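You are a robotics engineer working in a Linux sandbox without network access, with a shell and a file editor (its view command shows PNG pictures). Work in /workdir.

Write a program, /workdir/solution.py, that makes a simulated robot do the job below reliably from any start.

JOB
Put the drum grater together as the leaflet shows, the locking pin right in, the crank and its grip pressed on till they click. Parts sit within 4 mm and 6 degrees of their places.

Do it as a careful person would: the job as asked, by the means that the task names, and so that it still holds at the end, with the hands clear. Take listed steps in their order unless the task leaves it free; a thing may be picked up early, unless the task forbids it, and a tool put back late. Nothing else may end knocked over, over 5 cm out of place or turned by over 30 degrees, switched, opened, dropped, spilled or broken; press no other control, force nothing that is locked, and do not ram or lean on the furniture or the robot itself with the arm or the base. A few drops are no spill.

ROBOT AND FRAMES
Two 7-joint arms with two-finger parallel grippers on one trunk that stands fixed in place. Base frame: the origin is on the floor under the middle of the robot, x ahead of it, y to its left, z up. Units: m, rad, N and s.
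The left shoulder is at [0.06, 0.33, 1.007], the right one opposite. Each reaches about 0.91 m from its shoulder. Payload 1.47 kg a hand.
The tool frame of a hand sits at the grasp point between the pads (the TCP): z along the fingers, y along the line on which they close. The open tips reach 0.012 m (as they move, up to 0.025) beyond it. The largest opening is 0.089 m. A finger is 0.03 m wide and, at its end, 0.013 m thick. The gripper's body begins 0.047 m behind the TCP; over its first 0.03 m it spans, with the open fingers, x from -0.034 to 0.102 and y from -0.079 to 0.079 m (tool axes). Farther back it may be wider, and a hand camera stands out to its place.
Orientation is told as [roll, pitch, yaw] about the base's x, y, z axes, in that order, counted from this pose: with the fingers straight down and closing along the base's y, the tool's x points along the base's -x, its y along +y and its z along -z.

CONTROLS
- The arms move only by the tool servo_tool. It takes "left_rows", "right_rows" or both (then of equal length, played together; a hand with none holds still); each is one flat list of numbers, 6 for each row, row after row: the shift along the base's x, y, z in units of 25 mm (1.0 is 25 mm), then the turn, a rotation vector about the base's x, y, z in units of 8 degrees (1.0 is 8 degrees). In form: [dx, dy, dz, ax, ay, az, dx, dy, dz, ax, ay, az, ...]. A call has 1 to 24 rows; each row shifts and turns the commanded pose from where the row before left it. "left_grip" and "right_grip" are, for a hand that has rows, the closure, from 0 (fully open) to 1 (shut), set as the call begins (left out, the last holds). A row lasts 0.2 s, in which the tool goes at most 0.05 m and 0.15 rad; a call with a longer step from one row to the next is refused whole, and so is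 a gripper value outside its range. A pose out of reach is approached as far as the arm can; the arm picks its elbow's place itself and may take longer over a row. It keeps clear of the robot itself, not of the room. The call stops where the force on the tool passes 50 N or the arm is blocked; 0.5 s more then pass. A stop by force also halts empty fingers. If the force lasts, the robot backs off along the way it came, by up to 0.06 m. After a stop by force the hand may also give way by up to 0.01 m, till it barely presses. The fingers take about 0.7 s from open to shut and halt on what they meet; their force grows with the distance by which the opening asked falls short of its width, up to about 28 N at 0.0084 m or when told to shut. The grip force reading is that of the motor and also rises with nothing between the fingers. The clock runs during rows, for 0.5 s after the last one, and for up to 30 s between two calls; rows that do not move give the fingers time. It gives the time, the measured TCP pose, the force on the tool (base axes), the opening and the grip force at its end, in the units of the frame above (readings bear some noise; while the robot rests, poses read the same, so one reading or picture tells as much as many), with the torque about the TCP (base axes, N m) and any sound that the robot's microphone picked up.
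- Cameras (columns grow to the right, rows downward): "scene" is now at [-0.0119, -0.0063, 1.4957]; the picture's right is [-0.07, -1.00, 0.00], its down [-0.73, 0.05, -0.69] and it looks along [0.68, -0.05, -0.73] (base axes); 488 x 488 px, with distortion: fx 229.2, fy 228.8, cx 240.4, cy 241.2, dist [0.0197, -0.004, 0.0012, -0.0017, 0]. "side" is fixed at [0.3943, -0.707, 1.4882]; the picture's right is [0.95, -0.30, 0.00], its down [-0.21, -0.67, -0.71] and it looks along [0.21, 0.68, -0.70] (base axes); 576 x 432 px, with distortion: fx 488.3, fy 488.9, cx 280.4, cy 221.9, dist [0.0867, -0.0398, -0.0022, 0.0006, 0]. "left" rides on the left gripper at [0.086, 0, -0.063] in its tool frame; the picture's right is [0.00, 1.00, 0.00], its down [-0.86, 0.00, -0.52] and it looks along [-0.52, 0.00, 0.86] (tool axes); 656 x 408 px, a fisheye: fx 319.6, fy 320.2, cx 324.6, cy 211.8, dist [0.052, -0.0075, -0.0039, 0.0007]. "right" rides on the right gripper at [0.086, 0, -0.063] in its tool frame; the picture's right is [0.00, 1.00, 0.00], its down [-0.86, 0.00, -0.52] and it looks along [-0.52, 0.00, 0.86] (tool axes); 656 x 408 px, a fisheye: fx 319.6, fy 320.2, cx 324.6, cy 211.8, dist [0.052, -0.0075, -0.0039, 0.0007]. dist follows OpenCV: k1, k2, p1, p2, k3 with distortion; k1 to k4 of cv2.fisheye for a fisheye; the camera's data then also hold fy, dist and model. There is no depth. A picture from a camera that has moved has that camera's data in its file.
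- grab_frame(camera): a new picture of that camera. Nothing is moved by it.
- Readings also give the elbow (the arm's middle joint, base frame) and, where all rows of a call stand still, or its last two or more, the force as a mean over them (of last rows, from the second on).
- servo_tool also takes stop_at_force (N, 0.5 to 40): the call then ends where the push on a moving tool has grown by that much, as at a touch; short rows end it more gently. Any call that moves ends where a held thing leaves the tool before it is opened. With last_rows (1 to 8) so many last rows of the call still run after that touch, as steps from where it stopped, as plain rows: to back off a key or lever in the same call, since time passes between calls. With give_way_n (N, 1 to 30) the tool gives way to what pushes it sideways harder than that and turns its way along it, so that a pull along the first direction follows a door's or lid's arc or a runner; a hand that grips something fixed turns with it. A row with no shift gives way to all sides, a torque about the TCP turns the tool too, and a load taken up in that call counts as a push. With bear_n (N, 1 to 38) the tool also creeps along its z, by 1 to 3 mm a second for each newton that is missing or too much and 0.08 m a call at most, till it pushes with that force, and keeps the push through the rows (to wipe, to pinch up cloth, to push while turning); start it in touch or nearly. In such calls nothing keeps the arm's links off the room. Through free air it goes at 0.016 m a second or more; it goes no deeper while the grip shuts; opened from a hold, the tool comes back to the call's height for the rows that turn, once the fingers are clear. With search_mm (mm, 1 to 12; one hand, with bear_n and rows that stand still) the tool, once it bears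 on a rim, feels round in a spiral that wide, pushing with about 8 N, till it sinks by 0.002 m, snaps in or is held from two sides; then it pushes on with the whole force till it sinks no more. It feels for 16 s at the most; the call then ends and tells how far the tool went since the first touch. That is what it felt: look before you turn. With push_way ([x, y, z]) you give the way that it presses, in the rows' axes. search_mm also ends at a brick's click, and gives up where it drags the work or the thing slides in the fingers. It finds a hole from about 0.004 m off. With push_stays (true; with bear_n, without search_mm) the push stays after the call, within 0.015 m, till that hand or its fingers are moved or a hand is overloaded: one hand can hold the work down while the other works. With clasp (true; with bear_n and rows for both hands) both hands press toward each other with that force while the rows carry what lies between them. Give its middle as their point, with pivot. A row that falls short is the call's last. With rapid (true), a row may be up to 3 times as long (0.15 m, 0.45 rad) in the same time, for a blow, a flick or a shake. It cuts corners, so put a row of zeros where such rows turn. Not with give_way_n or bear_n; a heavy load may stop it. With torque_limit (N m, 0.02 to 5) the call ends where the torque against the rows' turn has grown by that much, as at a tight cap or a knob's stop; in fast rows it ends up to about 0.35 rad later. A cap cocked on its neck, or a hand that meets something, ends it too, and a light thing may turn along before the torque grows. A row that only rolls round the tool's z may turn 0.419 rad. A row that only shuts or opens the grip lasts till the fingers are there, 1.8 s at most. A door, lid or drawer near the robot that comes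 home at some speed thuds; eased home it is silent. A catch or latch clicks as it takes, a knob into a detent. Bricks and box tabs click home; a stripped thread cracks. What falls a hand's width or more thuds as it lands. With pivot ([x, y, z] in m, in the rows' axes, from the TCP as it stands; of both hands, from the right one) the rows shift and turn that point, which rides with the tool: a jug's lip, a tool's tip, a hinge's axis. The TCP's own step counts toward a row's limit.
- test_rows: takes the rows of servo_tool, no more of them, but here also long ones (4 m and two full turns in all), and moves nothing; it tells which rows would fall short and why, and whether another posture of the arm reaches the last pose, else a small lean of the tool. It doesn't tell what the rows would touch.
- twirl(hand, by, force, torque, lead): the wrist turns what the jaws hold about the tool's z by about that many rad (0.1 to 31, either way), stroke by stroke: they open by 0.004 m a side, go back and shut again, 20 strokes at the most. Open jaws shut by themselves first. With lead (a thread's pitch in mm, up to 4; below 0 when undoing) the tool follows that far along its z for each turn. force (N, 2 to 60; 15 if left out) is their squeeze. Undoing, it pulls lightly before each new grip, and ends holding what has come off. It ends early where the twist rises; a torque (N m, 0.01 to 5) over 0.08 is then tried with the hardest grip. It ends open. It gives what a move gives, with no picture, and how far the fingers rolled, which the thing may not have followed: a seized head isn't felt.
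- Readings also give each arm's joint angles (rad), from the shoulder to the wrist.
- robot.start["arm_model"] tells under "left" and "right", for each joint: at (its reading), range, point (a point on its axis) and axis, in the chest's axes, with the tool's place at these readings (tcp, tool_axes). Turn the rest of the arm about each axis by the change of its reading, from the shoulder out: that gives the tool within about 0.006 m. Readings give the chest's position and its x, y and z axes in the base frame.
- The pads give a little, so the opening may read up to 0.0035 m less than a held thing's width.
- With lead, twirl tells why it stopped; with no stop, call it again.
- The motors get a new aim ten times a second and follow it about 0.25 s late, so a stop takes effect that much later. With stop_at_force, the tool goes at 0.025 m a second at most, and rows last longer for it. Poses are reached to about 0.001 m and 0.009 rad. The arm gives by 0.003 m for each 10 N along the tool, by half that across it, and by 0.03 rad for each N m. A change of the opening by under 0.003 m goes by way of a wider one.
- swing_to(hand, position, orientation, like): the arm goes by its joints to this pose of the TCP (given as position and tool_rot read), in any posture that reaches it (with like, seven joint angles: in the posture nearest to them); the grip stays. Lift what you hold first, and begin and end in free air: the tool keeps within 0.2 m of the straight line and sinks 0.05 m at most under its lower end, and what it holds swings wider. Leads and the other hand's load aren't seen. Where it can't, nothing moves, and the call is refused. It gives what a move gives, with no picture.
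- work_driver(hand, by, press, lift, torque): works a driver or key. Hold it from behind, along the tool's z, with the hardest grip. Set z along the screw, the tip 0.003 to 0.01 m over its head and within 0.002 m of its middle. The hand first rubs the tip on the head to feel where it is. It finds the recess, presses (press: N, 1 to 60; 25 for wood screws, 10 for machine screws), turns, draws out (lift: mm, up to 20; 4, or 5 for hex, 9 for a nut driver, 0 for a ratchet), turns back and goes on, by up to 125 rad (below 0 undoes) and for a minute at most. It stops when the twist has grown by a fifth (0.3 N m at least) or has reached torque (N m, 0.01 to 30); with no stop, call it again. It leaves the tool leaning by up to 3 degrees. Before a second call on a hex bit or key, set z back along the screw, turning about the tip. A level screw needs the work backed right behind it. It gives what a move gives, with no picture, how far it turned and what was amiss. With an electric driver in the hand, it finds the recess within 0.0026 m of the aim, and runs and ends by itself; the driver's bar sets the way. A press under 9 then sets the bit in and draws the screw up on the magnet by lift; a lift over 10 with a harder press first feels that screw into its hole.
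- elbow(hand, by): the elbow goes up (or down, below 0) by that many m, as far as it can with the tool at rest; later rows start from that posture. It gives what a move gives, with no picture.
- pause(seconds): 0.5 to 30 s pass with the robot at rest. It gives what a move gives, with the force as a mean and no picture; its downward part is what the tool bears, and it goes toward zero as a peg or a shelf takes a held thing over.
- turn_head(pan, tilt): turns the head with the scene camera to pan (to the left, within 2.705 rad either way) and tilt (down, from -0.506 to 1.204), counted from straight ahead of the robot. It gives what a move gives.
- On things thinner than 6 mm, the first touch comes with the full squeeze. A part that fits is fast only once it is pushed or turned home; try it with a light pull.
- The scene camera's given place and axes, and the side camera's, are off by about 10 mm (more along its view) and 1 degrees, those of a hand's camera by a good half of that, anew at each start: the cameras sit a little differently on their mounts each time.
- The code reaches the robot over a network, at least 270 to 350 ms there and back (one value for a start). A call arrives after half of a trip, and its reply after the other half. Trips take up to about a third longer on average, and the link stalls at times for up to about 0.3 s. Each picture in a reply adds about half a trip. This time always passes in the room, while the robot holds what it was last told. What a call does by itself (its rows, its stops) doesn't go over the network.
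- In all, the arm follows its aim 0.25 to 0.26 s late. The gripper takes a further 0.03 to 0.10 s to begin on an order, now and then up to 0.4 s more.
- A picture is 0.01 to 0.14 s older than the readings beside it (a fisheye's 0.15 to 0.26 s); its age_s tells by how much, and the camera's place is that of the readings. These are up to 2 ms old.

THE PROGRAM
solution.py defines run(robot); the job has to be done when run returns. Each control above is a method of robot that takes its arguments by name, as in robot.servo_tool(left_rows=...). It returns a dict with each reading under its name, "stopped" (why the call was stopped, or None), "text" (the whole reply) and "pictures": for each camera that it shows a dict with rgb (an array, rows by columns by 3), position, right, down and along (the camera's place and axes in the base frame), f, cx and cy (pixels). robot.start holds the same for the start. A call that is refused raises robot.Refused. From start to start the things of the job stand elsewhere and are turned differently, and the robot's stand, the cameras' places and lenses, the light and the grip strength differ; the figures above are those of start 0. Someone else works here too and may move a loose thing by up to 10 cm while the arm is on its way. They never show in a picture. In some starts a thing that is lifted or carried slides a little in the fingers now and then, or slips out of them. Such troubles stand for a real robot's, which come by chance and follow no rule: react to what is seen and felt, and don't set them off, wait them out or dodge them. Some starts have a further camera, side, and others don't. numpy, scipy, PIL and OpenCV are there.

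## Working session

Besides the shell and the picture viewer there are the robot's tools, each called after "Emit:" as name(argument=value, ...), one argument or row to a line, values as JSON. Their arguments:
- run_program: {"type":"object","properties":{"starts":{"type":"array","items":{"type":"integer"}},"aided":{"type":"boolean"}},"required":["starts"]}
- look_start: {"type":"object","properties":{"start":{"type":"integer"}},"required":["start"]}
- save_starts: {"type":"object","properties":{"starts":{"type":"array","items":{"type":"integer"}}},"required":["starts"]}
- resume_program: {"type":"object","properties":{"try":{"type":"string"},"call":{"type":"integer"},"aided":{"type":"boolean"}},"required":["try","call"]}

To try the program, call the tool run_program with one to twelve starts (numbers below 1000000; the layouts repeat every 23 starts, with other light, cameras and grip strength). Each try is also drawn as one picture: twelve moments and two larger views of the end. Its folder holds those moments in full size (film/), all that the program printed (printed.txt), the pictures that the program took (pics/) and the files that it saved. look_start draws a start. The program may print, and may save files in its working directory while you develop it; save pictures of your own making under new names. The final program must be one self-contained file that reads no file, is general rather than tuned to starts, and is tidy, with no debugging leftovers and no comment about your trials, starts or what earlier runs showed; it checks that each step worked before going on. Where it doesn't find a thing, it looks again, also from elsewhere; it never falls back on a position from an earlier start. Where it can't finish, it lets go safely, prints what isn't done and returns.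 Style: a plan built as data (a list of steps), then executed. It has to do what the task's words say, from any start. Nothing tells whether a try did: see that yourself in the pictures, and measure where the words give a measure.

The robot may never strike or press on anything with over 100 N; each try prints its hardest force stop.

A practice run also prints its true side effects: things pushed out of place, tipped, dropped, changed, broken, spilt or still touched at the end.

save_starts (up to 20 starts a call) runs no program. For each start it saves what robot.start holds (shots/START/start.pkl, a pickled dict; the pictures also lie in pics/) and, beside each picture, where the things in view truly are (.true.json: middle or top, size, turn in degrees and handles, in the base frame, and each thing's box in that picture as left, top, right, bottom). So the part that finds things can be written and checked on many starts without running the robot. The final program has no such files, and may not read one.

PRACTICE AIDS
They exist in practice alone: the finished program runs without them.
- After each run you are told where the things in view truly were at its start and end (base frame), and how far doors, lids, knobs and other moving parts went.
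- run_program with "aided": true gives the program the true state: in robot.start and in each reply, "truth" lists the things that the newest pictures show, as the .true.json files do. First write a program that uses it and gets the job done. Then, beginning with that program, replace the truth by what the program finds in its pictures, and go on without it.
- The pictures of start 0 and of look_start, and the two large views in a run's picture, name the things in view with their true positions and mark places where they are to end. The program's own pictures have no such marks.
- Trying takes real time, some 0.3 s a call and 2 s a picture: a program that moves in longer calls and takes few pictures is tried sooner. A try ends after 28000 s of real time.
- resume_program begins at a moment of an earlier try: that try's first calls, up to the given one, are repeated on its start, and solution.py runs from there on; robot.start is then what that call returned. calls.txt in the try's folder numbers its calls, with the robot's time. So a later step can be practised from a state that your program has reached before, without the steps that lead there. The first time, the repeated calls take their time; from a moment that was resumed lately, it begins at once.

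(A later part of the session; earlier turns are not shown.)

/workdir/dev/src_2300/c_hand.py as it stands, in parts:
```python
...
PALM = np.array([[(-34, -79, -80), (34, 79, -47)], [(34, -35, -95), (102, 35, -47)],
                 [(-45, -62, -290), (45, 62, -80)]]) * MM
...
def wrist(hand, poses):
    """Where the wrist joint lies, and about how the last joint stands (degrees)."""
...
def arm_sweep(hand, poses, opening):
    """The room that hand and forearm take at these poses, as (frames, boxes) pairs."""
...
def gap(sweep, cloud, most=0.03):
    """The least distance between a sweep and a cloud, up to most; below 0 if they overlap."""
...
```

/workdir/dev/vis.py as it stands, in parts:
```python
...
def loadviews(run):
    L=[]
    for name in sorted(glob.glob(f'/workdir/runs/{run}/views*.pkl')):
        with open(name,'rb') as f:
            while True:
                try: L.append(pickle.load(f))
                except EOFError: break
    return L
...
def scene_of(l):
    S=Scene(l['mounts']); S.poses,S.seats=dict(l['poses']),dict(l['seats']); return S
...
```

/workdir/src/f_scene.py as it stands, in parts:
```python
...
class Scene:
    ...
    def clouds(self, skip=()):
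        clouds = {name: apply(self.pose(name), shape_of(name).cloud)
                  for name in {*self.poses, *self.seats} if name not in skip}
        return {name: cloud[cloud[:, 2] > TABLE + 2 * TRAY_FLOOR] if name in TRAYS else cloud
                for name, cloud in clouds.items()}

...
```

```bash
cd /workdir/dev; cat kin.py | head -30; cat armblob.py | head -30; awk '$1>=590 && $1<=612' ../runs/038_start110/arms.txt | cut -d' ' -f1,2,13-22; cat > t76.py <<'E'
from vis import *
L=loadviews('038_start110')
for i in (105,106,107,108,109,110):
    l=L[i]; S=scene_of(l); T=l['tool']; C=S.clouds(skip=['pusher'])
    sw=arm_sweep('right',[T],l['w']); print(i,T[:3,3]*1e3,T[:3,0],T[:3,2],wrist('right',T)[0]*1e3)
    for n in ('hopper','housing','grip'):
        print('  ',n,[round(gap([(sw[0][0],b[None])],C[n],0.2)*1e3) for b in PALM],round(gap(sw[1:],C[n],0.2)*1e3))
E
OMP_NUM_THREADS=1 python t76.py; ls ../runs/038_start110/ ../runs/038_start110/film
```

```text
import numpy as np
from scipy.spatial.transform import Rotation as Rot
def skew(a): return np.array([[0,-a[2],a[1]],[a[2],0,-a[0]],[-a[1],a[0],0]])
class Arm:
    def __init__(s,start,h):
        m=start['arm_model'][h]; c=np.array(start['chest position']); A=np.array(start['chest axes']).T
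        s.at=np.array(m['at']); s.lo,s.hi=np.array(m['range']).T
        s.pt=np.array(m['point'])@A.T+c; ax=np.array(m['axis'])@A.T; s.ax=ax/np.linalg.norm(ax,axis=1)[:,None]
        s.K=[skew(a) for a in s.ax]; s.K2=[k@k for k in s.K]
        s.tcp=A@np.array(m['tcp'])+c; s.Rt=Rot.from_matrix(A@np.array(m['tool_axes']).T).as_matrix()
    def fk(s,q):
        R=np.eye(3); t=np.zeros(3); P=np.zeros((7,3)); W=np.zeros((7,3))
        for i in range(7):
            P[i]=R@s.pt[i]+t; W[i]=R@s.ax[i]; d=q[i]-s.at[i]
            R=R@(np.eye(3)+np.sin(d)*s.K[i]+(1-np.cos(d))*s.K2[i]); t=P[i]-R@s.pt[i]
        return R@s.tcp+t,R@s.Rt,P,W
    def ik(s,p,R,q0,it=60,margin=0.03):
        q=np.array(q0,float)
        for _ in range(it):
            a,Ra,P,W=s.fk(q); e=np.r_[p-a,0.2*Rot.from_matrix(R@Ra.T).as_rotvec()]
            n=np.linalg.norm(e)
            if n<2e-4: break
            J=np.r_[np.cross(W,a-P).T,0.2*W.T]
            if n>0.08: e*=0.08/n
            q=np.clip(q+J.T@np.linalg.solve(J@J.T+2e-4*np.eye(6),e),s.lo+margin,s.hi-margin)
        return q,n
ARM=b'\x80\x04\x95[\x07\x00\x00\x00\x00\x00\x00}\x94(\x8c\tarm_model\x94}\x94(\x8c\x04left\x94}\x94(\x8c\x02at\x94]\x94(G?\xf6\x84#\x0f\xcf\x80\xdcG\xbf\xdf\x10wF\x88z\x8dG\xbf\xefBo\xe7\x18\xa8mG@\x01\xce\x1cX%[\x03G\xbf\xdb\x08\x1c.3\xef\xf2G?\xf3\xb9C\x17\xac\xc4\xf0G\xc0\x04\tQ\x82\xa9\x93\x0ce\x8c\x05range\x94]\x94(]\x94(G\xc0\x08oD\x91)\x88\x90G@\x08oD\x91)\x88\x90e]\x94(G\xc0\x002V\xff\xc1\x15\xdfG@\x00y\xd5\xe4\xa3\x83\'e]\x94(G\xc0\x08oD\x91)\x88\x90G@\x08oD\x91)\x88\x90e]\x94(G\xbf\xaa\xce\xee\x0f<\xb3\xe5G@\tE\xbc\x01\xa3n/e]\x94(G\xc0\x08oD\x91)\x88\x90G@\x08oD\x91)\x88\x90e]\x94(G\xbf\xfa\x87i\xec,\xe4eG@\x08\xda\x80If{_e]\x94(G\xc0\x08oD\x91)\x88\x90G@\x08oD\x91)\x88\x90ee\x8c\x05point\x94]\x94(]\x94(G?\xae\xb8Q\xeb\x85\x1e\xb8G?\xd5\x1e\xb8Q\xeb\x85\x1fG\x00\x00\x00\x00\x00\x00\x00\x00e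]\x94(G?\xae\xb8Q\xeb\x85\x1e\xb8G?\xd5\x1e\xb8Q\xeb\x85\x1fG\x00\x00\x00\x00\x00\x00\x00\x00e]\x94(G?\xa3Mj\x16\x1eOvG?\xdd\xc0\xeb\xed\xfaC\xfeG?\xd0\x96\xbb\x98\xc7\xe2\x82e]\x94(G?\xb5\xbc\x01\xa3n.\xb2G?\xdc\x90-\xe0\r\x1bqG?\xd1w1\x8f\xc5\x04\x81e]\x94(G?\xd8z\xe1G\xae\x14{G?\xd1\x04\x81o\x00h\xdcG?\xcc\xed\x91hr\xb0!e]\x94(G?\xd8z\xe1G\xae\x14{G?\xd1\x04\x81o\x00h\xdcG?\xcc\xed\x91hr\xb0!e]\x94(G?\xdcc\xf1A [\xc0G?\xcc?\xe5\xc9\x1d\x14\xe4G?\xc0\x83\x12n\x97\x8dPee\x8c\x04axis\x94]\x94(]\x94(G\x00\x00\x00\x00\x00\x00\x00\x00G\x00\x00\x00\x00\x00\x00\x00\x00G\xbf\xf0\x00\x00\x00\x00\x00\x00e]\x94(G?\xef\x93\x0b\xe0\xde\xd2\x89G?\xc4\xd6\xa1a\xe4\xf7fG\x00\x00\x00\x00\x00\x00\x00\x00e]\x94(G?\xb3n.\xb1\xc42\xcaG\xbf\xddu\x8e!\x96R\xbdG\xbf\xecM\xd2\xf1\xa9\xfb\xe7e]\x94(G?\xdb\xb2\xfe\xc5m\\\xfbG?\xea\x0e\xbe\xdf\xa4?\xe6G\xbf\xd8\xbf\xb1[W>\xabe]\x94(G\xbf\xe8GE8\xef4\xd7G?\xe1\xf1A [\xc0\x1aG?\xd58\xef4\xd6\xa1be]\x94(G?\xe3\x05S&\x17\xc1\xbeG?\xe9\xbc\x01\xa3n.\xb2G\x00\x00\x00\x00\x00\x00\x00\x00e]\x94(G\xbf\x1a6\xe2\xeb\x1cC-G\x00\x00\x00\x00\x00\x00\x00\x00G?\xf0\x00\x00\x00\x00\x00\x00ee\x8c\x06slides\x94]\x94(\x89\x89\x89\x89\x89\x89\x89e\x8c\x03tcp\x94]\x94(G?\xdcc\xf1A [\xc0G?\xcc?\xe5\xc9\x1d\x14\xe4G\xbf\x95L\x98_\x06\xf6\x94e\x8c\ttool_axes\x94]\x94(]\x94(G\xbf\xf0\x00\x00\x00\x00\x00\x00G\xbfC\xa9*0U2aG\xbf\x1a6\xe2\xeb\x1cC-e]\x94(G\xbfC\xa9*0U2aG?\xf0\x00\x00\x00\x00\x00\x00G\x00\x00\x00\x00\x00\x00\x00\x00e]\x94(G?\x1a6\xe2\xeb\x1cC-G\x00\x00\x00\x00\x00\x00\x00\x00G\xbf\xf0\x00\x00\x00\x00\x00\x00eeu\x8c\x05right\x94}\x94(h\x05]\x94(G?\xf7\x1e\x8e`\x80sXG\xbf\xd9\xbfH\x7f\xcb\x92:G\xbf\xec{\xdc\xf00\x7f$G@\x01/\xc7\xa3\x98 \x1dG\xbf\xd4\xc1\x00\xe6\xaf\xcc\xe2G?\xf4S\xaeh]\xb7kG\xc0\x03\x93\xb8\xe4\xb8{\xddeh\x07]\x94(]\x94(G\xc0\x08oD\x91)\x88\x90G@\x08oD\x91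)\x88\x90e]\x94(G\xc0\x002V\xff\xc1\x15\xdfG@\x00y\xd5\xe4\xa3\x83\'e]\x94(G\xc0\x08oD\x91)\x88\x90G@\x08oD\x91)\x88\x90e]\x94(G\xbf\xaa\xce\xee\x0f<\xb3\xe5G@\tE\xbc\x01\xa3n/e]\x94(G\xc0\x08oD\x91)\x88\x90G@\x08oD\x91)\x88\x90e]\x94(G\xbf\xfa\x87i\xec,\xe4eG@\x08\xda\x80If{_e]\x94(G\xc0\x08oD\x91)\x88\x90G@\x08oD\x91)\x88\x90eeh\x10]\x94(]\x94(G?\xae\xb8Q\xeb\x85\x1e\xb8G\xbf\xd5\x1e\xb8Q\xeb\x85\x1fG\x00\x00\x00\x00\x00\x00\x00\x00e]\x94(G?\xae\xb8Q\xeb\x85\x1e\xb8G\xbf\xd5\x1e\xb8Q\xeb\x85\x1fG\x00\x00\x00\x00\x00\x00\x00\x00e]\x94(G?\xa7X\xe2\x19e+\xd4G\xbf\xdcg8\x1d}\xbfHG?\xd1A [\xc0\x1a7e]\x94(G?\xb7\x03\xaf\xb7\xe9\x0f\xf9G\xbf\xda\xcd\x9e\x83\xe4%\xafG?\xd2\x14z\xe1G\xae\x14e]\x94(G?\xd7\xea\xb3g\xa0\xf9\tG\xbf\xcbn.\xb1\xc42\xcaG?\xd0\x16\xf0\x06\x8d\xb8\xbbe]\x94(G?\xd7\xea\xb3g\xa0\xf9\tG\xbf\xcbn.\xb1\xc42\xcaG?\xd0\x16\xf0\x06\x8d\xb8\xbbe]\x94(G?\xdb\xa7\x86\xc2&\x80\x9dG\xbf\xc55\xa8Xy=\xd9G?\xc3\xc3a\x13@N\xa5eeh\x19]\x94(]\x94(G\x00\x00\x00\x00\x00\x00\x00\x00G\x00\x00\x00\x00\x00\x00\x00\x00G?\xf0\x00\x00\x00\x00\x00\x00e]\x94(G\xbf\xef\xbfH\x7f\xcb\x92:G?\xc0\x13\xa9*0U2G\x00\x00\x00\x00\x00\x00\x00\x00e]\x94(G\xbf\xa90\xbe\r\xed(\x8dG\xbf\xd8\xdb\x8b\xacq\x0c\xb3G?\xedrGE8\xef5e]\x94(G\xbf\xe1\x1bqu\x8e!\x96G?\xe9;dZ\x1c\xac\x08G?\xd3y\xa6\xb5\x0b\x0f(e]\x94(G?\xe7zxl"h\nG?\xe3\x92:)\xc7y\xa7G\xbf\xd2\xf0\x06\x8d\xb8\xba\xc7e]\x94(G\xbf\xe4~($\x0bx\x03G?\xe8\x94Fs\x81\xd7\xdcG\xbf*6\xe2\xeb\x1cC-e]\x94(G?\x1a6\xe2\xeb\x1cC-G\xbf\x1a6\xe2\xeb\x1cC-G\xbf\xf0\x00\x00\x00\x00\x00\x00eeh"]\x94(\x89\x89\x89\x89\x89\x89\x89eh$]\x94(G?\xdb\xa7\x86\xc2&\x80\x9dG\xbf\xc55\xa8Xy=\xd9G?r\xd7s\x18\xfcPHeh&]\x94(]\x94(G\xbf\xf0\x00\x00\x00\x00\x00\x00G\xbf:6\xe2\xeb\x1cC-G\xbf\x1a6\xe2\xeb\x1cC-e]\x94(G\xbf:6\xe2\xeb\x1cC-G?\xf0\x00\x00\x00\x00\x00\x00G\xbf\x1a6\xe2\xeb\x1cC-e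]\x94(G?\x1a6\xe2\xeb\x1cC-G\xbf\x1a6\xe2\xeb\x1cC-G\xbf\xf0\x00\x00\x00\x00\x00\x00eeuu\x8c\x0echest position\x94]\x94(G\xbf\x1a6\xe2\xeb\x1cC-G\x00\x00\x00\x00\x00\x00\x00\x00G?\xf0\x1cC,\xa5zxe\x8c\nchest axes\x94]\x94(]\x94(G?\xf0\x00\x00\x00\x00\x00\x00G?:6\xe2\xeb\x1cC-G\x00\x00\x00\x00\x00\x00\x00\x00e]\x94(G\xbf:6\xe2\xeb\x1cC-G?\xf0\x00\x00\x00\x00\x00\x00G\x00\x00\x00\x00\x00\x00\x00\x00e]\x94(G\x00\x00\x00\x00\x00\x00\x00\x00G\x00\x00\x00\x00\x00\x00\x00\x00G?\xf0\x00\x00\x00\x00\x00\x00eeu.'
591 servo -0.21 0.24 0.13 2.45 1.28 0.4 0.97 0.18 -0.35 1.28
592 pause -0.21 0.24 0.13 2.45 1.28 0.4 0.97 0.18 -0.35 1.28
594 servo -0.21 0.24 0.13 2.45 1.27 0.4 0.98 0.18 -0.35 1.28
595 servo -0.2 0.18 0.12 2.47 1.19 0.43 1.06 0.16 -0.34 1.29
597 servo 1.48 1.24 -1.19 2.18 2.7 0.08 -1.25 0.13 -0.05 1.09
598 pause 1.48 1.24 -1.19 2.18 2.7 0.08 -1.25 0.13 -0.05 1.08
600 servo 1.48 1.26 -1.19 2.2 2.72 0.11 -1.25 0.13 -0.05 1.08
601 pause 1.48 1.26 -1.19 2.2 2.72 0.11 -1.25 0.14 -0.05 1.08
603 servo 1.48 1.35 -1.16 2.19 2.72 0.15 -1.15 0.14 -0.04 1.05
604 servo 1.47 1.35 -1.16 2.19 2.71 0.15 -1.15 0.14 -0.04 1.05
605 servo 1.68 1.23 -1.19 2.33 2.67 0.06 -1.14 0.08 -0.04 1.08
606 elbow 1.64 1.15 -1.22 2.3 2.97 0.03 -1.53 0.09 -0.05 1.11
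608 servo -0.18 0.92 0.34 0.91 2.87 -1.35 -3.05 0.32 -0.36 1.14
609 pause -0.18 0.92 0.34 0.92 2.87 -1.35 -3.05 0.32 -0.36 1.14
611 elbow -0.18 0.92 0.34 0.92 2.87 -1.35 -3.05 0.32 -0.36 1.14
105 [ 506.5 -334.4  773.1] [-0.5 -0.7 -0.5] [ 0.3  0.4 -0.9] [ 354.9 -398.5  972.3]
   hopper [186, 200, 182] 200
   housing [148, 200, 159] 200
   grip [79, 154, 99] 183
106 [ 585.7 -340.2  824.8] [ 0.4 -0.2  0.9] [ 0.7 -0.4 -0.5] [ 355.  -290.7  930.3]
   hopper [149, 158, 44] 96
   housing [113, 149, 46] 107
   grip [69, 121, 28] 93
107 [ 583.4 -344.6  818.3] [ 0.4 -0.3  0.9] [ 0.8 -0.4 -0.5] [ 352.9 -296.7  924.8]
   hopper [154, 164, 50] 102
   housing [117, 153, 52] 113
   grip [69, 120, 26] 95
108 [ 596.2 -351.6  893.6] [ 1.  0. -0.] [-0.  0. -1.] [ 521.5 -349.  1141. ]
   hopper [148, 200, 161] 180
   housing [156, 200, 178] 200
   grip [152, 200, 181] 200
109 [ 594.5 -358.5  893.2] [0.1 1.  0. ] [-0.  0. -1.] [ 519.6 -355.  1140.5]
   hopper [183, 133, 176] 184
   housing [188, 143, 191] 200
   grip [164, 147, 186] 200
110 [ 597.9 -362.1  829.2] [ 0.1  1.  -0. ] [ 0. -0. -1.] [ 521.1 -356.4 1075.9]
   hopper [192, 143, 178] 165
   housing [187, 140, 181] 189
   grip [133, 112, 146] 200
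../runs/038_start110/:
arms.txt
calls.txt
film
film.png
log.txt
pics
printed.txt
solution.py
state_0_rfoot.pkl
state_130_iousing.pkl
state_213_ipin.pkl
state_245_idrum.pkl
state_267_icrank.pkl
state_29_itub.pkl
state_29_sfoot.pkl
state_317_igrip.pkl
state_379_ihopper.pkl
state_398_ipusher.pkl
state_413_rpusher.pkl
state_488_ipusher.pkl
state_49_icolumn.pkl
state_636_ipin.pkl
state_636_rpin.pkl
state_723_ihopper.pkl
state_77_iousing.pkl
state_812_ipin.pkl
state_820_rpin.pkl
state_905_che top.pkl
state_913_csides.pkl
state_91_rousing.pkl
views00.pkl
views01.pkl
views02.pkl
views03.pkl
views04.pkl

../runs/038_start110/film:
00_0s.png
01_69s.png
02_124s.png
03_176s.png
04_269s.png
05_454s.png
06_633s.png
07_984s.png
08_1151s.png
09_1344s.png
10_1655s.png
11_1899s.png
```

```bash
cd /workdir; ls src; wc -l src/*; cat build.sh; cat src/a_*.py src/b_*.py
```

```text
a_geometry.py
b_shapes.py
c_hand.py
d_vision.py
e_parts.py
f_scene.py
g_rig.py
h_planner.py
i_job.py
   140 src/a_geometry.py
   133 src/b_shapes.py
   113 src/c_hand.py
   272 src/d_vision.py
   195 src/e_parts.py
   351 src/f_scene.py
   121 src/g_rig.py
   360 src/h_planner.py
   603 src/i_job.py
  2288 total
#!/bin/bash
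# build.sh [dev [resume-state]] : concatenates src into solution.py
cd /workdir
cat src/[a-z]_*.py > solution.py
if [ "$1" = dev ]; then cat dev/wrap.py >> solution.py; echo "_RESUME = '$2'" >> solution.py; fi
python -c "import ast;ast.parse(open('solution.py').read())" && wc -l solution.py
"""Puts the drum grater together.

The hand cameras find the parts by matching edge models of them, and are
calibrated on the way. The foot is slid to a spot that both arms reach, and the
parts are then fitted in the leaflet's order, as PLAN lists them.
Poses are 4 x 4 matrices in the base frame; part drawings are in millimetres.
"""
import itertools
from collections import Counter
from contextlib import suppress
from copy import copy
from dataclasses import dataclass, field, replace
from functools import cache, cached_property

import cv2
import numpy as np
from scipy.spatial import cKDTree
from scipy.spatial.transform import Rotation

MM = 1e-3
TABLE = 0.74
TRAY_FLOOR = 4 * MM
HANDS = ("left", "right")
SIDE = {"left": 1, "right": -1}
UP = np.array([0.0, 0.0, 1.0])


class Setback(Exception):
    """A step did not work out; it may be tried again."""


FAILURES = (Setback, LookupError, ValueError, cv2.error)


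# ---------------------------------------------------------------- geometry

def frame(position=(0, 0, 0), axes=np.eye(3)):
    pose = np.eye(4)
    pose[:3, :3], pose[:3, 3] = axes, position
    return pose


def at(x, y, z):
    """A shift given in millimetres."""
    return frame(np.array([x, y, z]) * MM)


def turn(vector):
    return frame(axes=cv2.Rodrigues(np.asarray(vector, float))[0])


def rx(degrees):
    return turn([np.radians(degrees), 0, 0])


def ry(degrees):
    return turn([0, np.radians(degrees), 0])


def rz(degrees):
    return turn([0, 0, np.radians(degrees)])


def inv(pose):
    return np.linalg.inv(pose)


def apply(pose, points):
    return points @ pose[:3, :3].T + pose[:3, 3]


def shifted(pose, by):
    return frame(by) @ pose


def about(point, motion):
    """The motion, done about a point instead of the origin."""
    return frame(point) @ motion @ frame(-np.asarray(point))


def rotvec(pose):
    return Rotation.from_matrix(pose[..., :3, :3]).as_rotvec()


def unit(vectors):
    return vectors / (np.linalg.norm(vectors, axis=-1, keepdims=True) + 1e-12)


def dot(a, b):
    return np.sum(a * b, -1)


def length(vector):
    return float(np.linalg.norm(vector))


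def wrap(degrees):
    return (degrees + 180) % 360 - 180


def heading(pose):
    return np.degrees(np.arctan2(pose[1, 0], pose[0, 0]))


def angle(a, b):
    """Degrees between two unit vectors."""
    return np.degrees(np.arccos(np.clip(a @ b, -1, 1)))


def apart(a, b):
    """How far two poses differ: metres, degrees."""
    return length((a - b)[:3, 3]), np.degrees(length(rotvec(inv(a) @ b)))


def swing(a, b):
    """The shortest rotation vector that takes unit vector a to b."""
    axis = np.cross(a, b)
    if length(axis) < 1e-9:
        axis = np.cross(a, [0.6, 0.8, 0] if abs(a[2]) > 0.9 else UP)
    return unit(axis) * np.radians(angle(a, b))


def tool(position, azimuth, tilt=0):
    """A hand with its camera towards the azimuth, fingers tilted that way."""
    return frame(position) @ rz(azimuth) @ ry(-tilt) @ rx(180)


def line(start, end, step=0.04, spin=0.14, long_way=False):
    """Poses from start to end; the twist may go the long way round."""
    lean = swing(start[:3, 2], end[:3, 2])
    rest = (turn(lean) @ start)[:3, :3].T @ end[:3, :3]
    twist = np.arctan2(rest[1, 0], rest[0, 0])
    if long_way:
        twist -= np.copysign(2 * np.pi, twist)
    way = end[:3, 3] - start[:3, 3]
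    count = max(1, int(np.ceil(max(length(way) / step, np.hypot(length(lean), twist) / spin))))
    return [frame(start[:3, 3] + way * s, (turn(lean * s) @ start @ turn(UP * twist * s))[:3, :3])
            for s in np.arange(1, count + 1) / count]


# ------------------------------------------------------------------ shapes

def loft(rings, place=np.eye(4), arc=5):
    """Rings stacked along z: (z, radius) or (z, half x, half y, corner radius)."""
    stack = []
    for z, *size in rings:
        a, b, r = size * 3 if len(size) == 1 else size
        steps = np.arange(8) / 8 if len(size) == 1 else np.linspace(0, 1, arc + 1)
        ring = []
        for quarter, (sx, sy) in enumerate(((1, 1), (-1, 1), (-1, -1), (1, -1))):
            t = (quarter + steps) * np.pi / 2
            ring.append(np.c_[sx * (a - r) + r * np.cos(t), sy * (b - r) + r * np.sin(t), z + 0 * t])
        stack.append(np.vstack(ring))
    return apply(place, np.array(stack) * MM)


def square(rings, place=np.eye(4)):
    return loft([(z, half, half, 0) for z, half in rings], place, arc=0)


def lathe(rings, z=0):
    """A round body along x."""
    return loft(rings, at(0, 0, z) @ ry(90))


def hidden(eye, points, triangles):
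    """Which points lie behind one of the triangles, seen from the eye."""
    corners, rays = (triangles - eye).astype(np.float32), (points - eye).astype(np.float32)
    normals = np.cross(corners[:, 1] - corners[:, 0], corners[:, 2] - corners[:, 0])
    depth = np.sum(normals * corners[:, 0], 1)
    corners, normals, depth = corners[depth < 0], normals[depth < 0], depth[depth < 0]
    behind = (rays - MM * unit(rays)).astype(np.float32) @ normals.T < depth
    for a, b in ((0, 1), (1, 2), (2, 0)):
        behind &= rays @ np.cross(corners[:, a], corners[:, b]).T <= 0
    return behind.any(1)


class Shape:
    """A part's surface: edge samples for the cameras, a cloud for clearance. It may be clear, or bear a pattern."""

    def __init__(self, *lofts, step=2.5 * MM, clear=False, patterned=False):
        edges, triangles = [], []
        for here in lofts:
            beside = np.roll(here, -1, 1)
            normal = unit(np.cross(beside[1:] - here[:-1], here[1:] - beside[:-1]))
            edges.append(np.stack([here[1:-1], beside[1:-1], normal[:-1], normal[1:]], 2))
            edges.append(np.stack([here[:-1], here[1:], np.roll(normal, 1, 1), normal], 2))
            triangles.append(np.stack([here[:-1], beside[:-1], beside[1:]], 2))
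            triangles.append(np.stack([here[:-1], beside[1:], here[1:]], 2))
        edges = np.vstack([e.reshape(-1, 4, 3) for e in edges])
        size = np.linalg.norm(edges[:, 1] - edges[:, 0], axis=1)
        count = np.where(size > 0.2 * MM, np.ceil(size / step), 0).astype(int)
        i = np.repeat(np.arange(len(edges)), count)
        along = (np.arange(len(i)) - (np.cumsum(count) - count)[i] + 0.5) / count[i]
        self.points = edges[i, 0] + (edges[i, 1] - edges[i, 0]) * along[:, None]
        self.tangents = unit(edges[i, 1] - edges[i, 0])
        self.faces = edges[i, 2:]
        self.weights = size[i] / count[i] / step
        self.sharp = np.sum(self.faces[:, 0] * self.faces[:, 1], 1) < 0.87
        self.lofts, self.step, self.clear, self.patterned = lofts, step, clear, patterned

        triangles = np.vstack([t.reshape(-1, 3, 3) for t in triangles])
        area = np.linalg.norm(np.cross(*(triangles[:, 1:] - triangles[:, :1]).swapaxes(0, 1)), axis=1)
        self.triangles = triangles[area > 0.3 * MM ** 2]
        dice = np.random.default_rng(0)
        spots = np.einsum("nk,nkd->nd", dice.dirichlet([1, 1, 1], 6000),
                          triangles[dice.choice(len(area), 6000, p=area / area.sum())])
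        spots = np.vstack([self.points[self.sharp], spots])
        self.cloud = spots[np.unique(np.round(spots / (2 * step)), axis=0, return_index=True)[1]]
        self.box = np.array([self.points.min(0), self.points.max(0)])
        self.middle = self.box.mean(0)
        self.radius = np.linalg.norm(self.points - self.middle, axis=1).max()

    def outline(self, eye):
        """Indices of the edge samples that show from the eye (in the part's frame)."""
        facing = np.einsum("nkd,nd->nk", self.faces, eye - self.points) > 0
        i = np.flatnonzero((facing[:, 0] != facing[:, 1]) | (self.sharp & (facing[:, 0] | self.clear)))
        if self.clear:
            return i
        return i[~hidden(eye, self.points[i] + 0.3 * MM * unit(self.faces[i].sum(1)), self.triangles)]


def cross_holes(half, z, radius):
    return [loft([(half + 0.05, radius + 0.1), (half + 0.05, radius), (half - 3, radius)],
                 at(0, 0, z) @ rx(side)) for side in (-90, 90)]


SHAPES = {
    "tray": Shape(
        loft([(0, 128.5, 168.5, 17.5), (12, 130, 170, 19), (12, 126.7, 166.7, 15.7), (4, 125.5, 165.5, 14.5),
              (4, 0, 0, 0)]),
        step=5 * MM),
    "leaflet": Shape(
        loft([(0, 0, 0, 0), (0, 1, 210, 0), (325, 1, 210, 0), (325, 0, 0, 0)], ry(35), arc=0),
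        step=7 * MM, patterned=True),
    "foot": Shape(
        loft([(0, 100, 65.5, 24), (12, 100, 65.5, 24), (16, 97, 62.5, 21), (16, 0, 0, 0)]),
        square([(16.1, 26.4), (16.1, 26.3), (44, 23), (44, 18), (40.6, 15.6), (16, 15.6)], at(24, 0, 0)),
        loft([(16, 31, 57, 17.5), (22, 31, 57, 17.5), (22, 27.6, 53.5, 14), (16, 27.6, 53.5, 14)], at(-58, 0, 0)),
        step=3.5 * MM),
    "tub": Shape(
        loft([(0, 0, 0, 0), (0, 26.4, 52.6, 13), (50, 28.3, 54.5, 14), (50, 26.2, 52.4, 12), (2, 24.4, 50.6, 11)]),
        clear=True),
    "column": Shape(
        loft([(0, 0, 0, 0), (0, 15, 15, 1.3), (94, 15, 15, 1.3), (96, 13.3, 13.3, 1), (96, 0, 0, 0)], arc=3),
        *cross_holes(15, 79.5, 4.6)),
    "housing": Shape(
        square([(0, 0), (0, 20.5), (46, 20.5)]),
        lathe([(38, 24.4), (-41, 24.4), (-44, 26.9), (-44, 29.7), (41.2, 29.7), (44, 26.9), (44, 6.7), (38, 6.7)],
              66.5),
        square([(82, 21.8), (120, 21.8), (120, 19.1), (82, 19.1)]),
        *cross_holes(20.5, 15.7, 4.2)),
    "pin": Shape(
        lathe([(-41, 0), (-41, 6.7), (-39.8, 7.8), (-5.5, 7.8), (-5.5, 4), (36.5, 4), (41, 1), (41, 0)])),
    "drum": Shape(
        lathe([(34, 22), (-67.5, 22), (-67.5, 23.4), (34.5, 23.4), (37.7, 21.5), (37.7, 5.5), (65, 5.5),
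               (67.5, 3.2), (67.5, 0)]),
        patterned=True),
    "crank": Shape(
        lathe([(-18, 6), (-22.8, 7.5), (-22.8, 11.7), (1, 11.7), (1, 0)], 31),
        lathe([(-10.5, 0), (-10.5, 11.7), (1, 11.7), (1, 3.7), (22, 3.7), (23, 2.7), (23, 0)], -31),
        loft([(-31, 5.4, 7, 0), (31, 5.4, 7, 0)], at(-4.8, 0, 0), arc=0)),
    "grip": Shape(
        lathe([(-15, 4.2), (-19, 5.7), (-19, 11.7), (16.5, 11.7), (19, 9.5), (19, 0)])),
    "hopper": Shape(
        loft([(0, 23, 23, 1), (0, 26.7, 26.5, 2), (14, 26.7, 26.5, 2), (34, 46.2, 29.2, 3), (34, 43, 26, 2),
              (14.3, 18.7, 18.7, 2), (12, 18.7, 18.7, 2)], arc=2)),
    "pusher": Shape(
        loft([(0, 0, 0, 0), (0, 17.2, 17.2, 3.5), (56, 17.2, 17.2, 3.5), (56, 0, 0, 0)], arc=2),
        loft([(56, 11.5), (77.5, 11.5), (82, 9), (82, 0)])),
}
```

```bash
cd /workdir; cat src/c_*.py src/d_*.py
```

```text
# ------------------------------------------------------------ hand and arm

OPEN = 0.089
GIVE = 3.5 * MM
CAMERA = at(86, 0, -63)
SHOULDER = {hand: np.array([0.06, 0.33 * SIDE[hand], 1.007]) for hand in HANDS}
ARM_SPAN = 0.641
FINGER = ((0, 14, 15, 13), (14, 22, 15, 17), (22, 32, 15, 22), (32, 44, 17, 28), (44, 75, 17, 35))
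PALM = np.array([[(-34, -79, -80), (34, 79, -47)], [(34, -35, -95), (102, 35, -47)],
                 [(-45, -62, -290), (45, 62, -80)]]) * MM
FOREARM = np.array([[(-55, -55, -55), (250, 55, 55)]]) * MM


def tip_depth(opening):
    """How far the fingertips reach beyond the grasp point."""
    return np.sqrt(0.055 ** 2 - (opening / 2 - 0.009) ** 2) - 0.0314


def finger_boxes(opening):
    """Both fingers as (low corner, high corner) boxes in the tool frame."""
    tip, pad = tip_depth(opening) / MM, opening / 2 / MM
    boxes = np.array([[(-half_width, pad, tip - end), (half_width, pad + thickness, tip - start)]
                      for start, end, half_width, thickness in FINGER]) * MM
    return np.concatenate([boxes, np.sort(boxes * [1, -1, 1], axis=1)])


def corners(box):
    return np.array(list(itertools.product(*box.T)))


def wrist(hand, poses):
    """Where the wrist joint lies, and about how the last joint stands (degrees)."""
    camera, fingers = poses[..., :3, 0], poses[..., :3, 2]
    flange = poses[..., :3, 3] - 0.247 * fingers
    outward = flange - SHOULDER[hand]
    outward = unit(outward - dot(outward, fingers)[..., None] * fingers)
    twist = np.degrees(np.arctan2(dot(np.cross(camera, outward), fingers), dot(camera, outward)))
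    return flange - 0.076 * outward, twist * SIDE[hand]


def tilt_cost(rise):
    """How awkward it is to tilt a hand, given how much its fingers point up."""
    tilt = np.degrees(np.arccos(np.clip(-rise, -1, 1)))
    return np.where(tilt < 62, (tilt / 35) ** 2, np.inf)


def strain(hand, poses):
    """How awkward tool poses are for an arm; infinite where it can't take them."""
    joint, twist = wrist(hand, poses)
    span = np.linalg.norm(joint - SHOULDER[hand], axis=-1)
    across = np.maximum(-SIDE[hand] * poses[..., 1, 3], -SIDE[hand] * joint[..., 1])
    cost = ((np.maximum(span - 0.58, 0) / 0.05) ** 2 + (np.maximum(np.abs(twist) - 150, 0) / 25) ** 2
            + tilt_cost(poses[..., 2, 2]) + (np.maximum(across - 0.08, 0) / 0.1) ** 2 + span)
    possible = ((span < ARM_SPAN) & (span > 0.25) & (joint[..., 0] > 0.22) & (across < 0.2)
                & ((np.abs(twist) < 168) | (span < 0.6)))
    return np.where(possible, cost, np.inf)


def pulled_in(hand, poses):
    """The poses, drawn towards the shoulder where they are out of reach."""
    poses = np.array(poses)
    for _ in range(4):
        arm = wrist(hand, poses)[0] - SHOULDER[hand]
        excess = np.maximum(np.linalg.norm(arm, axis=-1, keepdims=True) - ARM_SPAN, 0)
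        poses[..., :2, 3] -= unit(arm[..., :2]) * excess * 1.1
    return poses


def arm_sweep(hand, poses, opening):
    """The room that hand and forearm take at these poses, as (frames, boxes) pairs."""
    poses = np.array(poses)
    joint = wrist(hand, poses)[0]
    back = unit(SHOULDER[hand] - joint)
    side = unit(np.cross(UP, back))
    forearm = poses.copy()
    forearm[:, :3] = np.stack([back, side, np.cross(back, side), joint], 2)
    return [(poses, np.concatenate([finger_boxes(opening), PALM])), (forearm, FOREARM)]


def part_sweep(shape, poses):
    return [(np.array(poses), shape.box[None])]


def gap(sweep, cloud, most=0.03):
    """The least distance between a sweep and a cloud, up to most; below 0 if they overlap."""
    for frames, boxes in sweep:
        local = (cloud - frames[:, None, :3, 3]) @ frames[:, :3, :3]
        local = local[np.all((local > boxes[:, 0].min(0) - most) & (local < boxes[:, 1].max(0) + most), 2)]
        for low, high in boxes if len(local) else ():
            outside = np.maximum(low - local, local - high)
            distance = np.linalg.norm(np.maximum(outside, 0), axis=1) + np.minimum(outside.max(1), 0)
            most = min(most, distance.min())
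    return most


def lowest(sweep):
    """The height of a sweep's lowest corner at each of its poses."""
    return np.min([(frames[:, None, 2, 3] + (frames[:, None, None, 2, :3] * boxes).min(2).sum(2)).min(1)
                   for frames, boxes in sweep], 0)


def rise(sweep, cloud, margin):
    """How far each of a sweep's poses has to go up to pass over a cloud and the table by a margin."""
    needed = np.maximum(TABLE + margin - lowest(sweep), 0)
    for frames, boxes in sweep:
        padded = (boxes + [[-margin], [margin]])[..., None]
        for i, pose in enumerate(frames):
            slabs = (apply(inv(pose), cloud).T.copy() - padded) / (pose[2, :3, None] + 1e-9)
            enters, leaves = slabs.min(1).max(1), slabs.max(1).min(1)
            needed[i] = leaves[enters < leaves].max(initial=needed[i])
    return needed


# ------------------------------------------------------------------ vision

COLOURS = {"grey": (0.04, -0.08), "wood": (0.28, -0.42), "red": (1.0, -0.12), "teal": (-0.67, -0.09),
           "orange": (0.65, -0.83), "yellow": (0.24, -1.25)}

FAINT = 2.5


class View:
    """One picture of a hand camera. mounts holds each camera's correction."""

    def __init__(self, picture, hand, tool_pose, opening, mounts):
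        self.hand, self.mounts, self.tool = hand, mounts, tool_pose
        self.focal = np.array([picture["f"], picture["fy"]])
        self.centre = np.array([picture["cx"], picture["cy"]])
        self.dist = np.array(picture["dist"][:4])
        axes = np.array([picture["right"], picture["down"], picture["along"]]).T
        self.told = frame(picture["position"], Rotation.from_matrix(axes).as_matrix())
        self.opening = opening
        rgb = np.asarray(picture["rgb"], np.float32)
        self.tone = cv2.GaussianBlur(np.sqrt(rgb + 20) * 22, (0, 0), 0.7)
        rgb = cv2.GaussianBlur(rgb, (0, 0), 0.7)
        chroma = np.log(rgb[..., ::2] + 8) - np.log(rgb[..., 1:2] + 8)
        self.colours = np.argmin([np.sum((chroma - c) ** 2, 2) for c in COLOURS.values()], 0).astype(np.uint8)
        self.light = rgb.sum(2).astype(np.uint16)
        self.novel = np.ones_like(self.colours)
        self.remask()

    @property
    def camera(self):
        return self.told @ self.mounts[self.hand]

    @property
    def eye(self):
        return self.camera[:3, 3]

    def pixel(self, points):
        ray = apply(inv(self.camera), points)
        off = np.hypot(ray[..., 0], ray[..., 1]) + 1e-12
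        theta = np.minimum(np.arctan2(off, ray[..., 2]), 1.5)
        bent = theta * np.polyval(np.r_[self.dist[::-1], 1], theta ** 2)
        return ray[..., :2] * (bent / off)[..., None] * self.focal + self.centre

    def remask(self):
        """Marks the pixels that show the room, not the fingers or the lens's rim."""
        rows, columns = np.indices(self.light.shape)
        free = np.hypot(columns - self.centre[0], rows - self.centre[1]) < 350
        free[:3] = free[-3:] = free[:, :3] = free[:, -3:] = False
        self.free = free.astype(np.uint8)
        for box in finger_boxes(self.opening):
            hull = cv2.convexHull(self.pixel(apply(self.tool, corners(box))).astype(np.int32))
            cv2.fillConvexPoly(self.free, hull, 0)
            cv2.polylines(self.free, [hull], True, 0, 9)

    def blind_to(self, things):
        """A copy of the view in which these (shape, pose) pairs' edges, and what they hide, count for nothing."""
        view = copy(self)
        view.novel, view.free = np.ones_like(self.novel), self.free.copy()
        for shape, pose in things:
            i = shape.outline(apply(inv(pose), self.eye))
            dashes = shape.points[i, None] + shape.tangents[i, None] * [[-shape.step / 2], [shape.step / 2]]
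            dashes = self.pixel(apply(pose, dashes)).round().astype(np.int32, order="C")
            cv2.polylines(view.novel, dashes, False, 0, 4)
            if shape.patterned and len(i):
                cv2.fillConvexPoly(view.novel, cv2.convexHull(dashes.reshape(-1, 2)), 0)
            for points in (apply(pose, rings.reshape(-1, 3)) for rings in shape.lofts):
                if points[:, 2].min() > TABLE + 0.075:
                    cv2.fillConvexPoly(view.free, cv2.convexHull(self.pixel(points).astype(np.int32)), 0)
        return view

    def shows(self, pixels):
        return sample(self.free, pixels, cv2.INTER_NEAREST) > 0

    def painted(self, colour, pixels):
        return self.shows(pixels) & (sample(self.colours, pixels, cv2.INTER_NEAREST) == list(COLOURS).index(colour))

    def steps(self, pixels, normals, reach):
        """Offsets and heights of the strongest steps in tone along each normal."""
        offsets = np.arange(-reach - 1, reach + 1.01, 0.5)
        scan = pixels[:, None] + offsets[:, None] * normals[:, None]
        beside = normals[:, None, ::-1] * [1.5, -1.5]
        tone = sum(sample(self.tone, scan + side * beside, cv2.INTER_CUBIC) for side in (-1, 0, 1)) / 3
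        slope = tone[:, 2:] - tone[:, :-2]
        grey = slope.mean(2)
        slope = np.sqrt(grey ** 2 + 2 * np.sum((slope - grey[..., None]) ** 2, 2))
        before, here, after = slope[:, :-2], slope[:, 1:-1], slope[:, 2:]
        height = here * (here > before) * (here >= after) * sample(self.novel, scan[:, 2:-2], cv2.INTER_NEAREST)
        place = offsets[2:-2] + 0.25 * (before - after) / np.minimum(before - 2 * here + after, -1e-6)
        best = np.argsort(-height, 1)[:, :6]
        height = np.take_along_axis(height, best, 1)
        return np.where(height > 0, np.take_along_axis(place, best, 1), 0), height


def sample(image, pixels, how=cv2.INTER_LINEAR):
    grid = pixels.astype(np.float32)
    if grid.ndim == 2:
        return cv2.remap(image, grid[None], None, how)[0] if len(grid) else np.zeros((0,) + image.shape[2:])
    return cv2.remap(image, grid, None, how)


class Atlas:
    """What several views show of level edges, by place, height and direction."""
    WAYS = 8
    LAYER = TRAY_FLOOR

    def __init__(self, views, low, high, cell):
        self.low, self.cell = np.array(low), cell
        self.size = np.ceil((np.array(high) - low) / cell).astype(int)
        self.views, self.layers, self.sheets = views, {}, []
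        for view in views:
            grain = (view.eye[2] - TABLE) / 330
            across = np.arange(-480, 480) * grain
            ground = np.stack(np.broadcast_arrays(view.eye[0] + across[:, None], view.eye[1] + across, TABLE), 2)
            pixels = view.pixel(ground)
            tone = sample(view.tone, pixels)
            dx, dy = cv2.Sobel(tone, -1, 0, 1) / 8, cv2.Sobel(tone, -1, 1, 0) / 8
            xx, yy, xy = (dx * dx).mean(2), (dy * dy).mean(2), (dx * dy).mean(2)
            power = np.hypot(xx - yy, 2 * xy)
            edge = power / (power + FAINT ** 2) * sample(view.novel, pixels)
            way = np.arctan2(2 * xy, xx - yy)
            slant = np.hypot(across[:, None], across) / (330 * grain)
            trust = (cv2.erode(sample(view.free, pixels), np.ones((5, 5))) / (1 + slant ** 4)).astype(np.float32)
            spread = np.ones((int(2.2 * cell / grain) | 1,) * 2, np.uint8)
            maps = [cv2.dilate(edge * np.maximum(np.cos(way - 2 * np.pi * k / self.WAYS), 0).astype(np.float32) ** 2,
                               spread) for k in range(self.WAYS)]
            clutter = cv2.blur(sum(maps) / self.WAYS, (15, 15))
            maps = [np.maximum(m - clutter, 0) * trust for m in maps] + [trust]
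            self.sheets.append((view, grain, [(m * 255).astype(np.uint8) for m in maps]))

    def flatten(self, view, grain, image, z):
        """A view's top-down image, resampled on the atlas's grid at height z."""
        scale = (view.eye[2] - TABLE) / max(view.eye[2] - z, 0.01) / grain
        start = (self.low - view.eye[:2]) * scale + 480
        warp = np.array([[scale * self.cell, 0, start[1]], [0, scale * self.cell, start[0]]])
        return cv2.warpAffine(image, warp, tuple(self.size[::-1]), flags=cv2.INTER_LINEAR | cv2.WARP_INVERSE_MAP)

    def layer(self, level):
        if level not in self.layers:
            total = np.zeros((self.WAYS + 1, *self.size), np.float32)
            for view, grain, maps in self.sheets:
                for k, image in enumerate(maps):
                    total[k] += self.flatten(view, grain, image, TABLE + level * self.LAYER)
            self.layers[level] = (total[:-1] * 255 / (total[-1] + 100)).astype(np.uint8)
        return self.layers[level]

    def painted(self, colour, z):
        """The share of the views that show this colour, by place at height z."""
        votes = seen = 0
        for view in self.views:
            pixels = view.pixel(np.dstack([self.places(), np.full(self.size, z)]))
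            votes, seen = votes + view.painted(colour, pixels), seen + view.shows(pixels)
        return votes / np.maximum(seen, 1)

    def places(self):
        return self.low + np.stack(np.indices(self.size), 2) * self.cell

    def match(self, shape, rest, span, floors, allowed, count):
        """The best (score, pose) pairs for a shape that rests as given, turned by up to span; floors: in layers."""
        i = shape.outline(apply(inv(rest), UP * 3))
        tangents = shape.tangents[i] @ rest[:3, :3].T
        weights = shape.weights[i] * (np.abs(tangents[:, 2]) < 0.5)
        points = apply(rest, shape.points[i])
        if shape.clear:
            weights *= np.where(points[:, 2] > points[:, 2].max() / 2, 1, 0.2)
        chosen = np.searchsorted(np.cumsum(weights), (np.arange(71) + 0.5) / 71 * weights.sum())
        points, tangents = points[chosen], tangents[chosen]
        levels = np.round(points[:, 2] / self.LAYER).astype(int)
        pad = int(np.hypot(points[:, 0], points[:, 1]).max() / self.cell) + 2
        stack = {level: np.pad(sum(self.layer(level + floor) * (floors == floor) for floor in np.unique(floors)),
                               ((0, 0), (pad, pad), (pad, pad))) for level in set(levels)}
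        best, best_yaw = np.zeros(self.size, np.uint16), np.zeros(self.size)
        for yaw in np.linspace(0, span, int(np.radians(span) * max(pad, 14) / 1.6) + 1, endpoint=False):
            cells = np.round(apply(rz(yaw), points)[:, :2] / self.cell).astype(int) + pad
            ways = np.degrees(np.arctan2(tangents[:, 1], tangents[:, 0])) + yaw + 90
            ways = np.round(ways / 180 * self.WAYS).astype(int) % self.WAYS
            total = np.zeros(self.size, np.uint16)
            for level, way, (x, y) in zip(levels, ways, cells):
                total += stack[level][way, x:x + self.size[0], y:y + self.size[1]]
            best_yaw[total > best] = yaw
            np.maximum(best, total, out=best)
        score, found = best / (255 * len(points)) * allowed, []
        for _ in range(count):
            x, y = np.unravel_index(score.argmax(), score.shape)
            place = np.r_[self.low + np.array([x, y]) * self.cell, TABLE + self.LAYER * floors[x, y]]
            found.append((score[x, y], frame(place) @ rz(best_yaw[x, y]) @ rest))
            near = max(5, pad // 2)
            score[max(x - near, 0):x + near, max(y - near, 0):y + near] = 0
        return found


@dataclass
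class Guess:
    """A shape's pose being fitted. slack: its freedom (mm, degrees) along axes."""
    shape: Shape
    pose: np.ndarray
    views: list
    slack: tuple = (20, 20, 0.01, 0.01, 0.01, 20)
    axes: np.ndarray = field(default_factory=lambda: np.eye(3))
    covers: np.ndarray = field(default_factory=lambda: np.zeros((0, 3, 3)))
    pivot: np.ndarray = None
    score: float = 0
    seen: float = 0

    @property
    def evidence(self):
        return (self.score - 0.3) * self.seen

    @property
    def centre(self):
        return apply(self.pose, self.shape.middle if self.pivot is None else self.pivot)

    def visible(self, view):
        i = self.shape.outline(apply(inv(self.pose), view.eye))
        i = i[view.shows(view.pixel(apply(self.pose, self.shape.points[i])))]
        return i[~hidden(view.eye, apply(self.pose, self.shape.points[i]), self.covers)]


def fit(guesses, blurs=(3, 2, 1.3, 0.9), mounts=None):
    """Pulls the shapes' edges onto the pictures' edges, and with mounts the cameras too."""
    units = np.r_[[MM] * 3, [np.radians(1)] * 3]
    count = 6 * len(guesses)
    slack = np.r_[np.ravel([g.slack for g in guesses]), [6, 6, 8, 0.7, 0.7, 0.7] * 2 if mounts else []]
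    moved = np.zeros(len(slack))
    if mounts:
        moved[count:] = np.ravel([np.r_[mounts[h][:3, 3], rotvec(mounts[h])] / units for h in HANDS])
    shown = {}
    for turn_number, blur in enumerate(blurs):
        rows = []
        for n, guess in enumerate(guesses):
            for view in guess.views:
                if turn_number % 3 == 0:
                    shown[n, view] = guess.visible(view)
                i = shown[n, view]
                if len(i) < 5:
                    continue
                points = apply(guess.pose, guess.shape.points[i])
                pixels = view.pixel(points)
                flow = (view.pixel(points + 1e-5 * np.eye(3)[:, None]) - pixels) / 1e-5
                along = np.einsum("dnk,nd->nk", flow, guess.shape.tangents[i] @ guess.pose[:3, :3].T)
                normals = unit(along)[:, ::-1] * [1, -1]
                pull = np.einsum("dnk,nk->nd", flow, normals)
                slopes = np.zeros((len(i), len(slack)))
                slopes[:, 6 * n:6 * n + 6] = np.c_[pull @ guess.axes,
                                                   np.cross(points - guess.centre, pull) @ guess.axes] * units
                if mounts:
                    k, axes = count + 6 * HANDS.index(view.hand), view.camera[:3, :3]
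                    slopes[:, k:k + 6] = -np.c_[pull @ axes, np.cross(points - view.eye, pull) @ axes] * units
                weights = (guess.shape.weights[i] * np.minimum(np.linalg.norm(along, axis=1) / 1200, 1)
                           * (0.3 + 0.7 * sample(view.novel, pixels, cv2.INTER_NEAREST)))
                rows.append((slopes, *view.steps(pixels, normals, np.ceil(2.5 * blur) + 1), weights,
                             np.full(len(i), n)))
        if not rows:
            return
        slopes, offsets, heights, weights, owner = (np.concatenate(column) for column in zip(*rows))
        clearness = heights ** 2 / (heights ** 2 + FAINT ** 2)
        change = np.zeros(len(slack))
        for _ in range(8):
            belief = clearness * np.exp(-0.5 * ((offsets - (slopes @ change)[:, None]) / blur) ** 2)
            share = belief / (belief.sum(1, keepdims=True) + 0.15) * weights[:, None] / 10
            change = np.linalg.solve(slopes.T @ (slopes * share.sum(1)[:, None]) + np.diag(slack ** -2.0),
                                     slopes.T @ (share * offsets).sum(1) - moved / slack ** 2)
        moved += change
        for n, guess in enumerate(guesses):
            step = change[6 * n:6 * n + 6] * units
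            guess.pose = shifted(about(guess.centre, turn(guess.axes @ step[3:])) @ guess.pose, guess.axes @ step[:3])
            guess.seen = weights[owner == n].sum()
            guess.score = (weights * belief.max(1))[owner == n].sum() / (guess.seen + 5)
        for k, hand in enumerate(HANDS if mounts else ()):
            step = change[count + 6 * k:count + 6 * k + 6] * units
            mounts[hand] = mounts[hand] @ frame(step[:3]) @ turn(step[3:])
```

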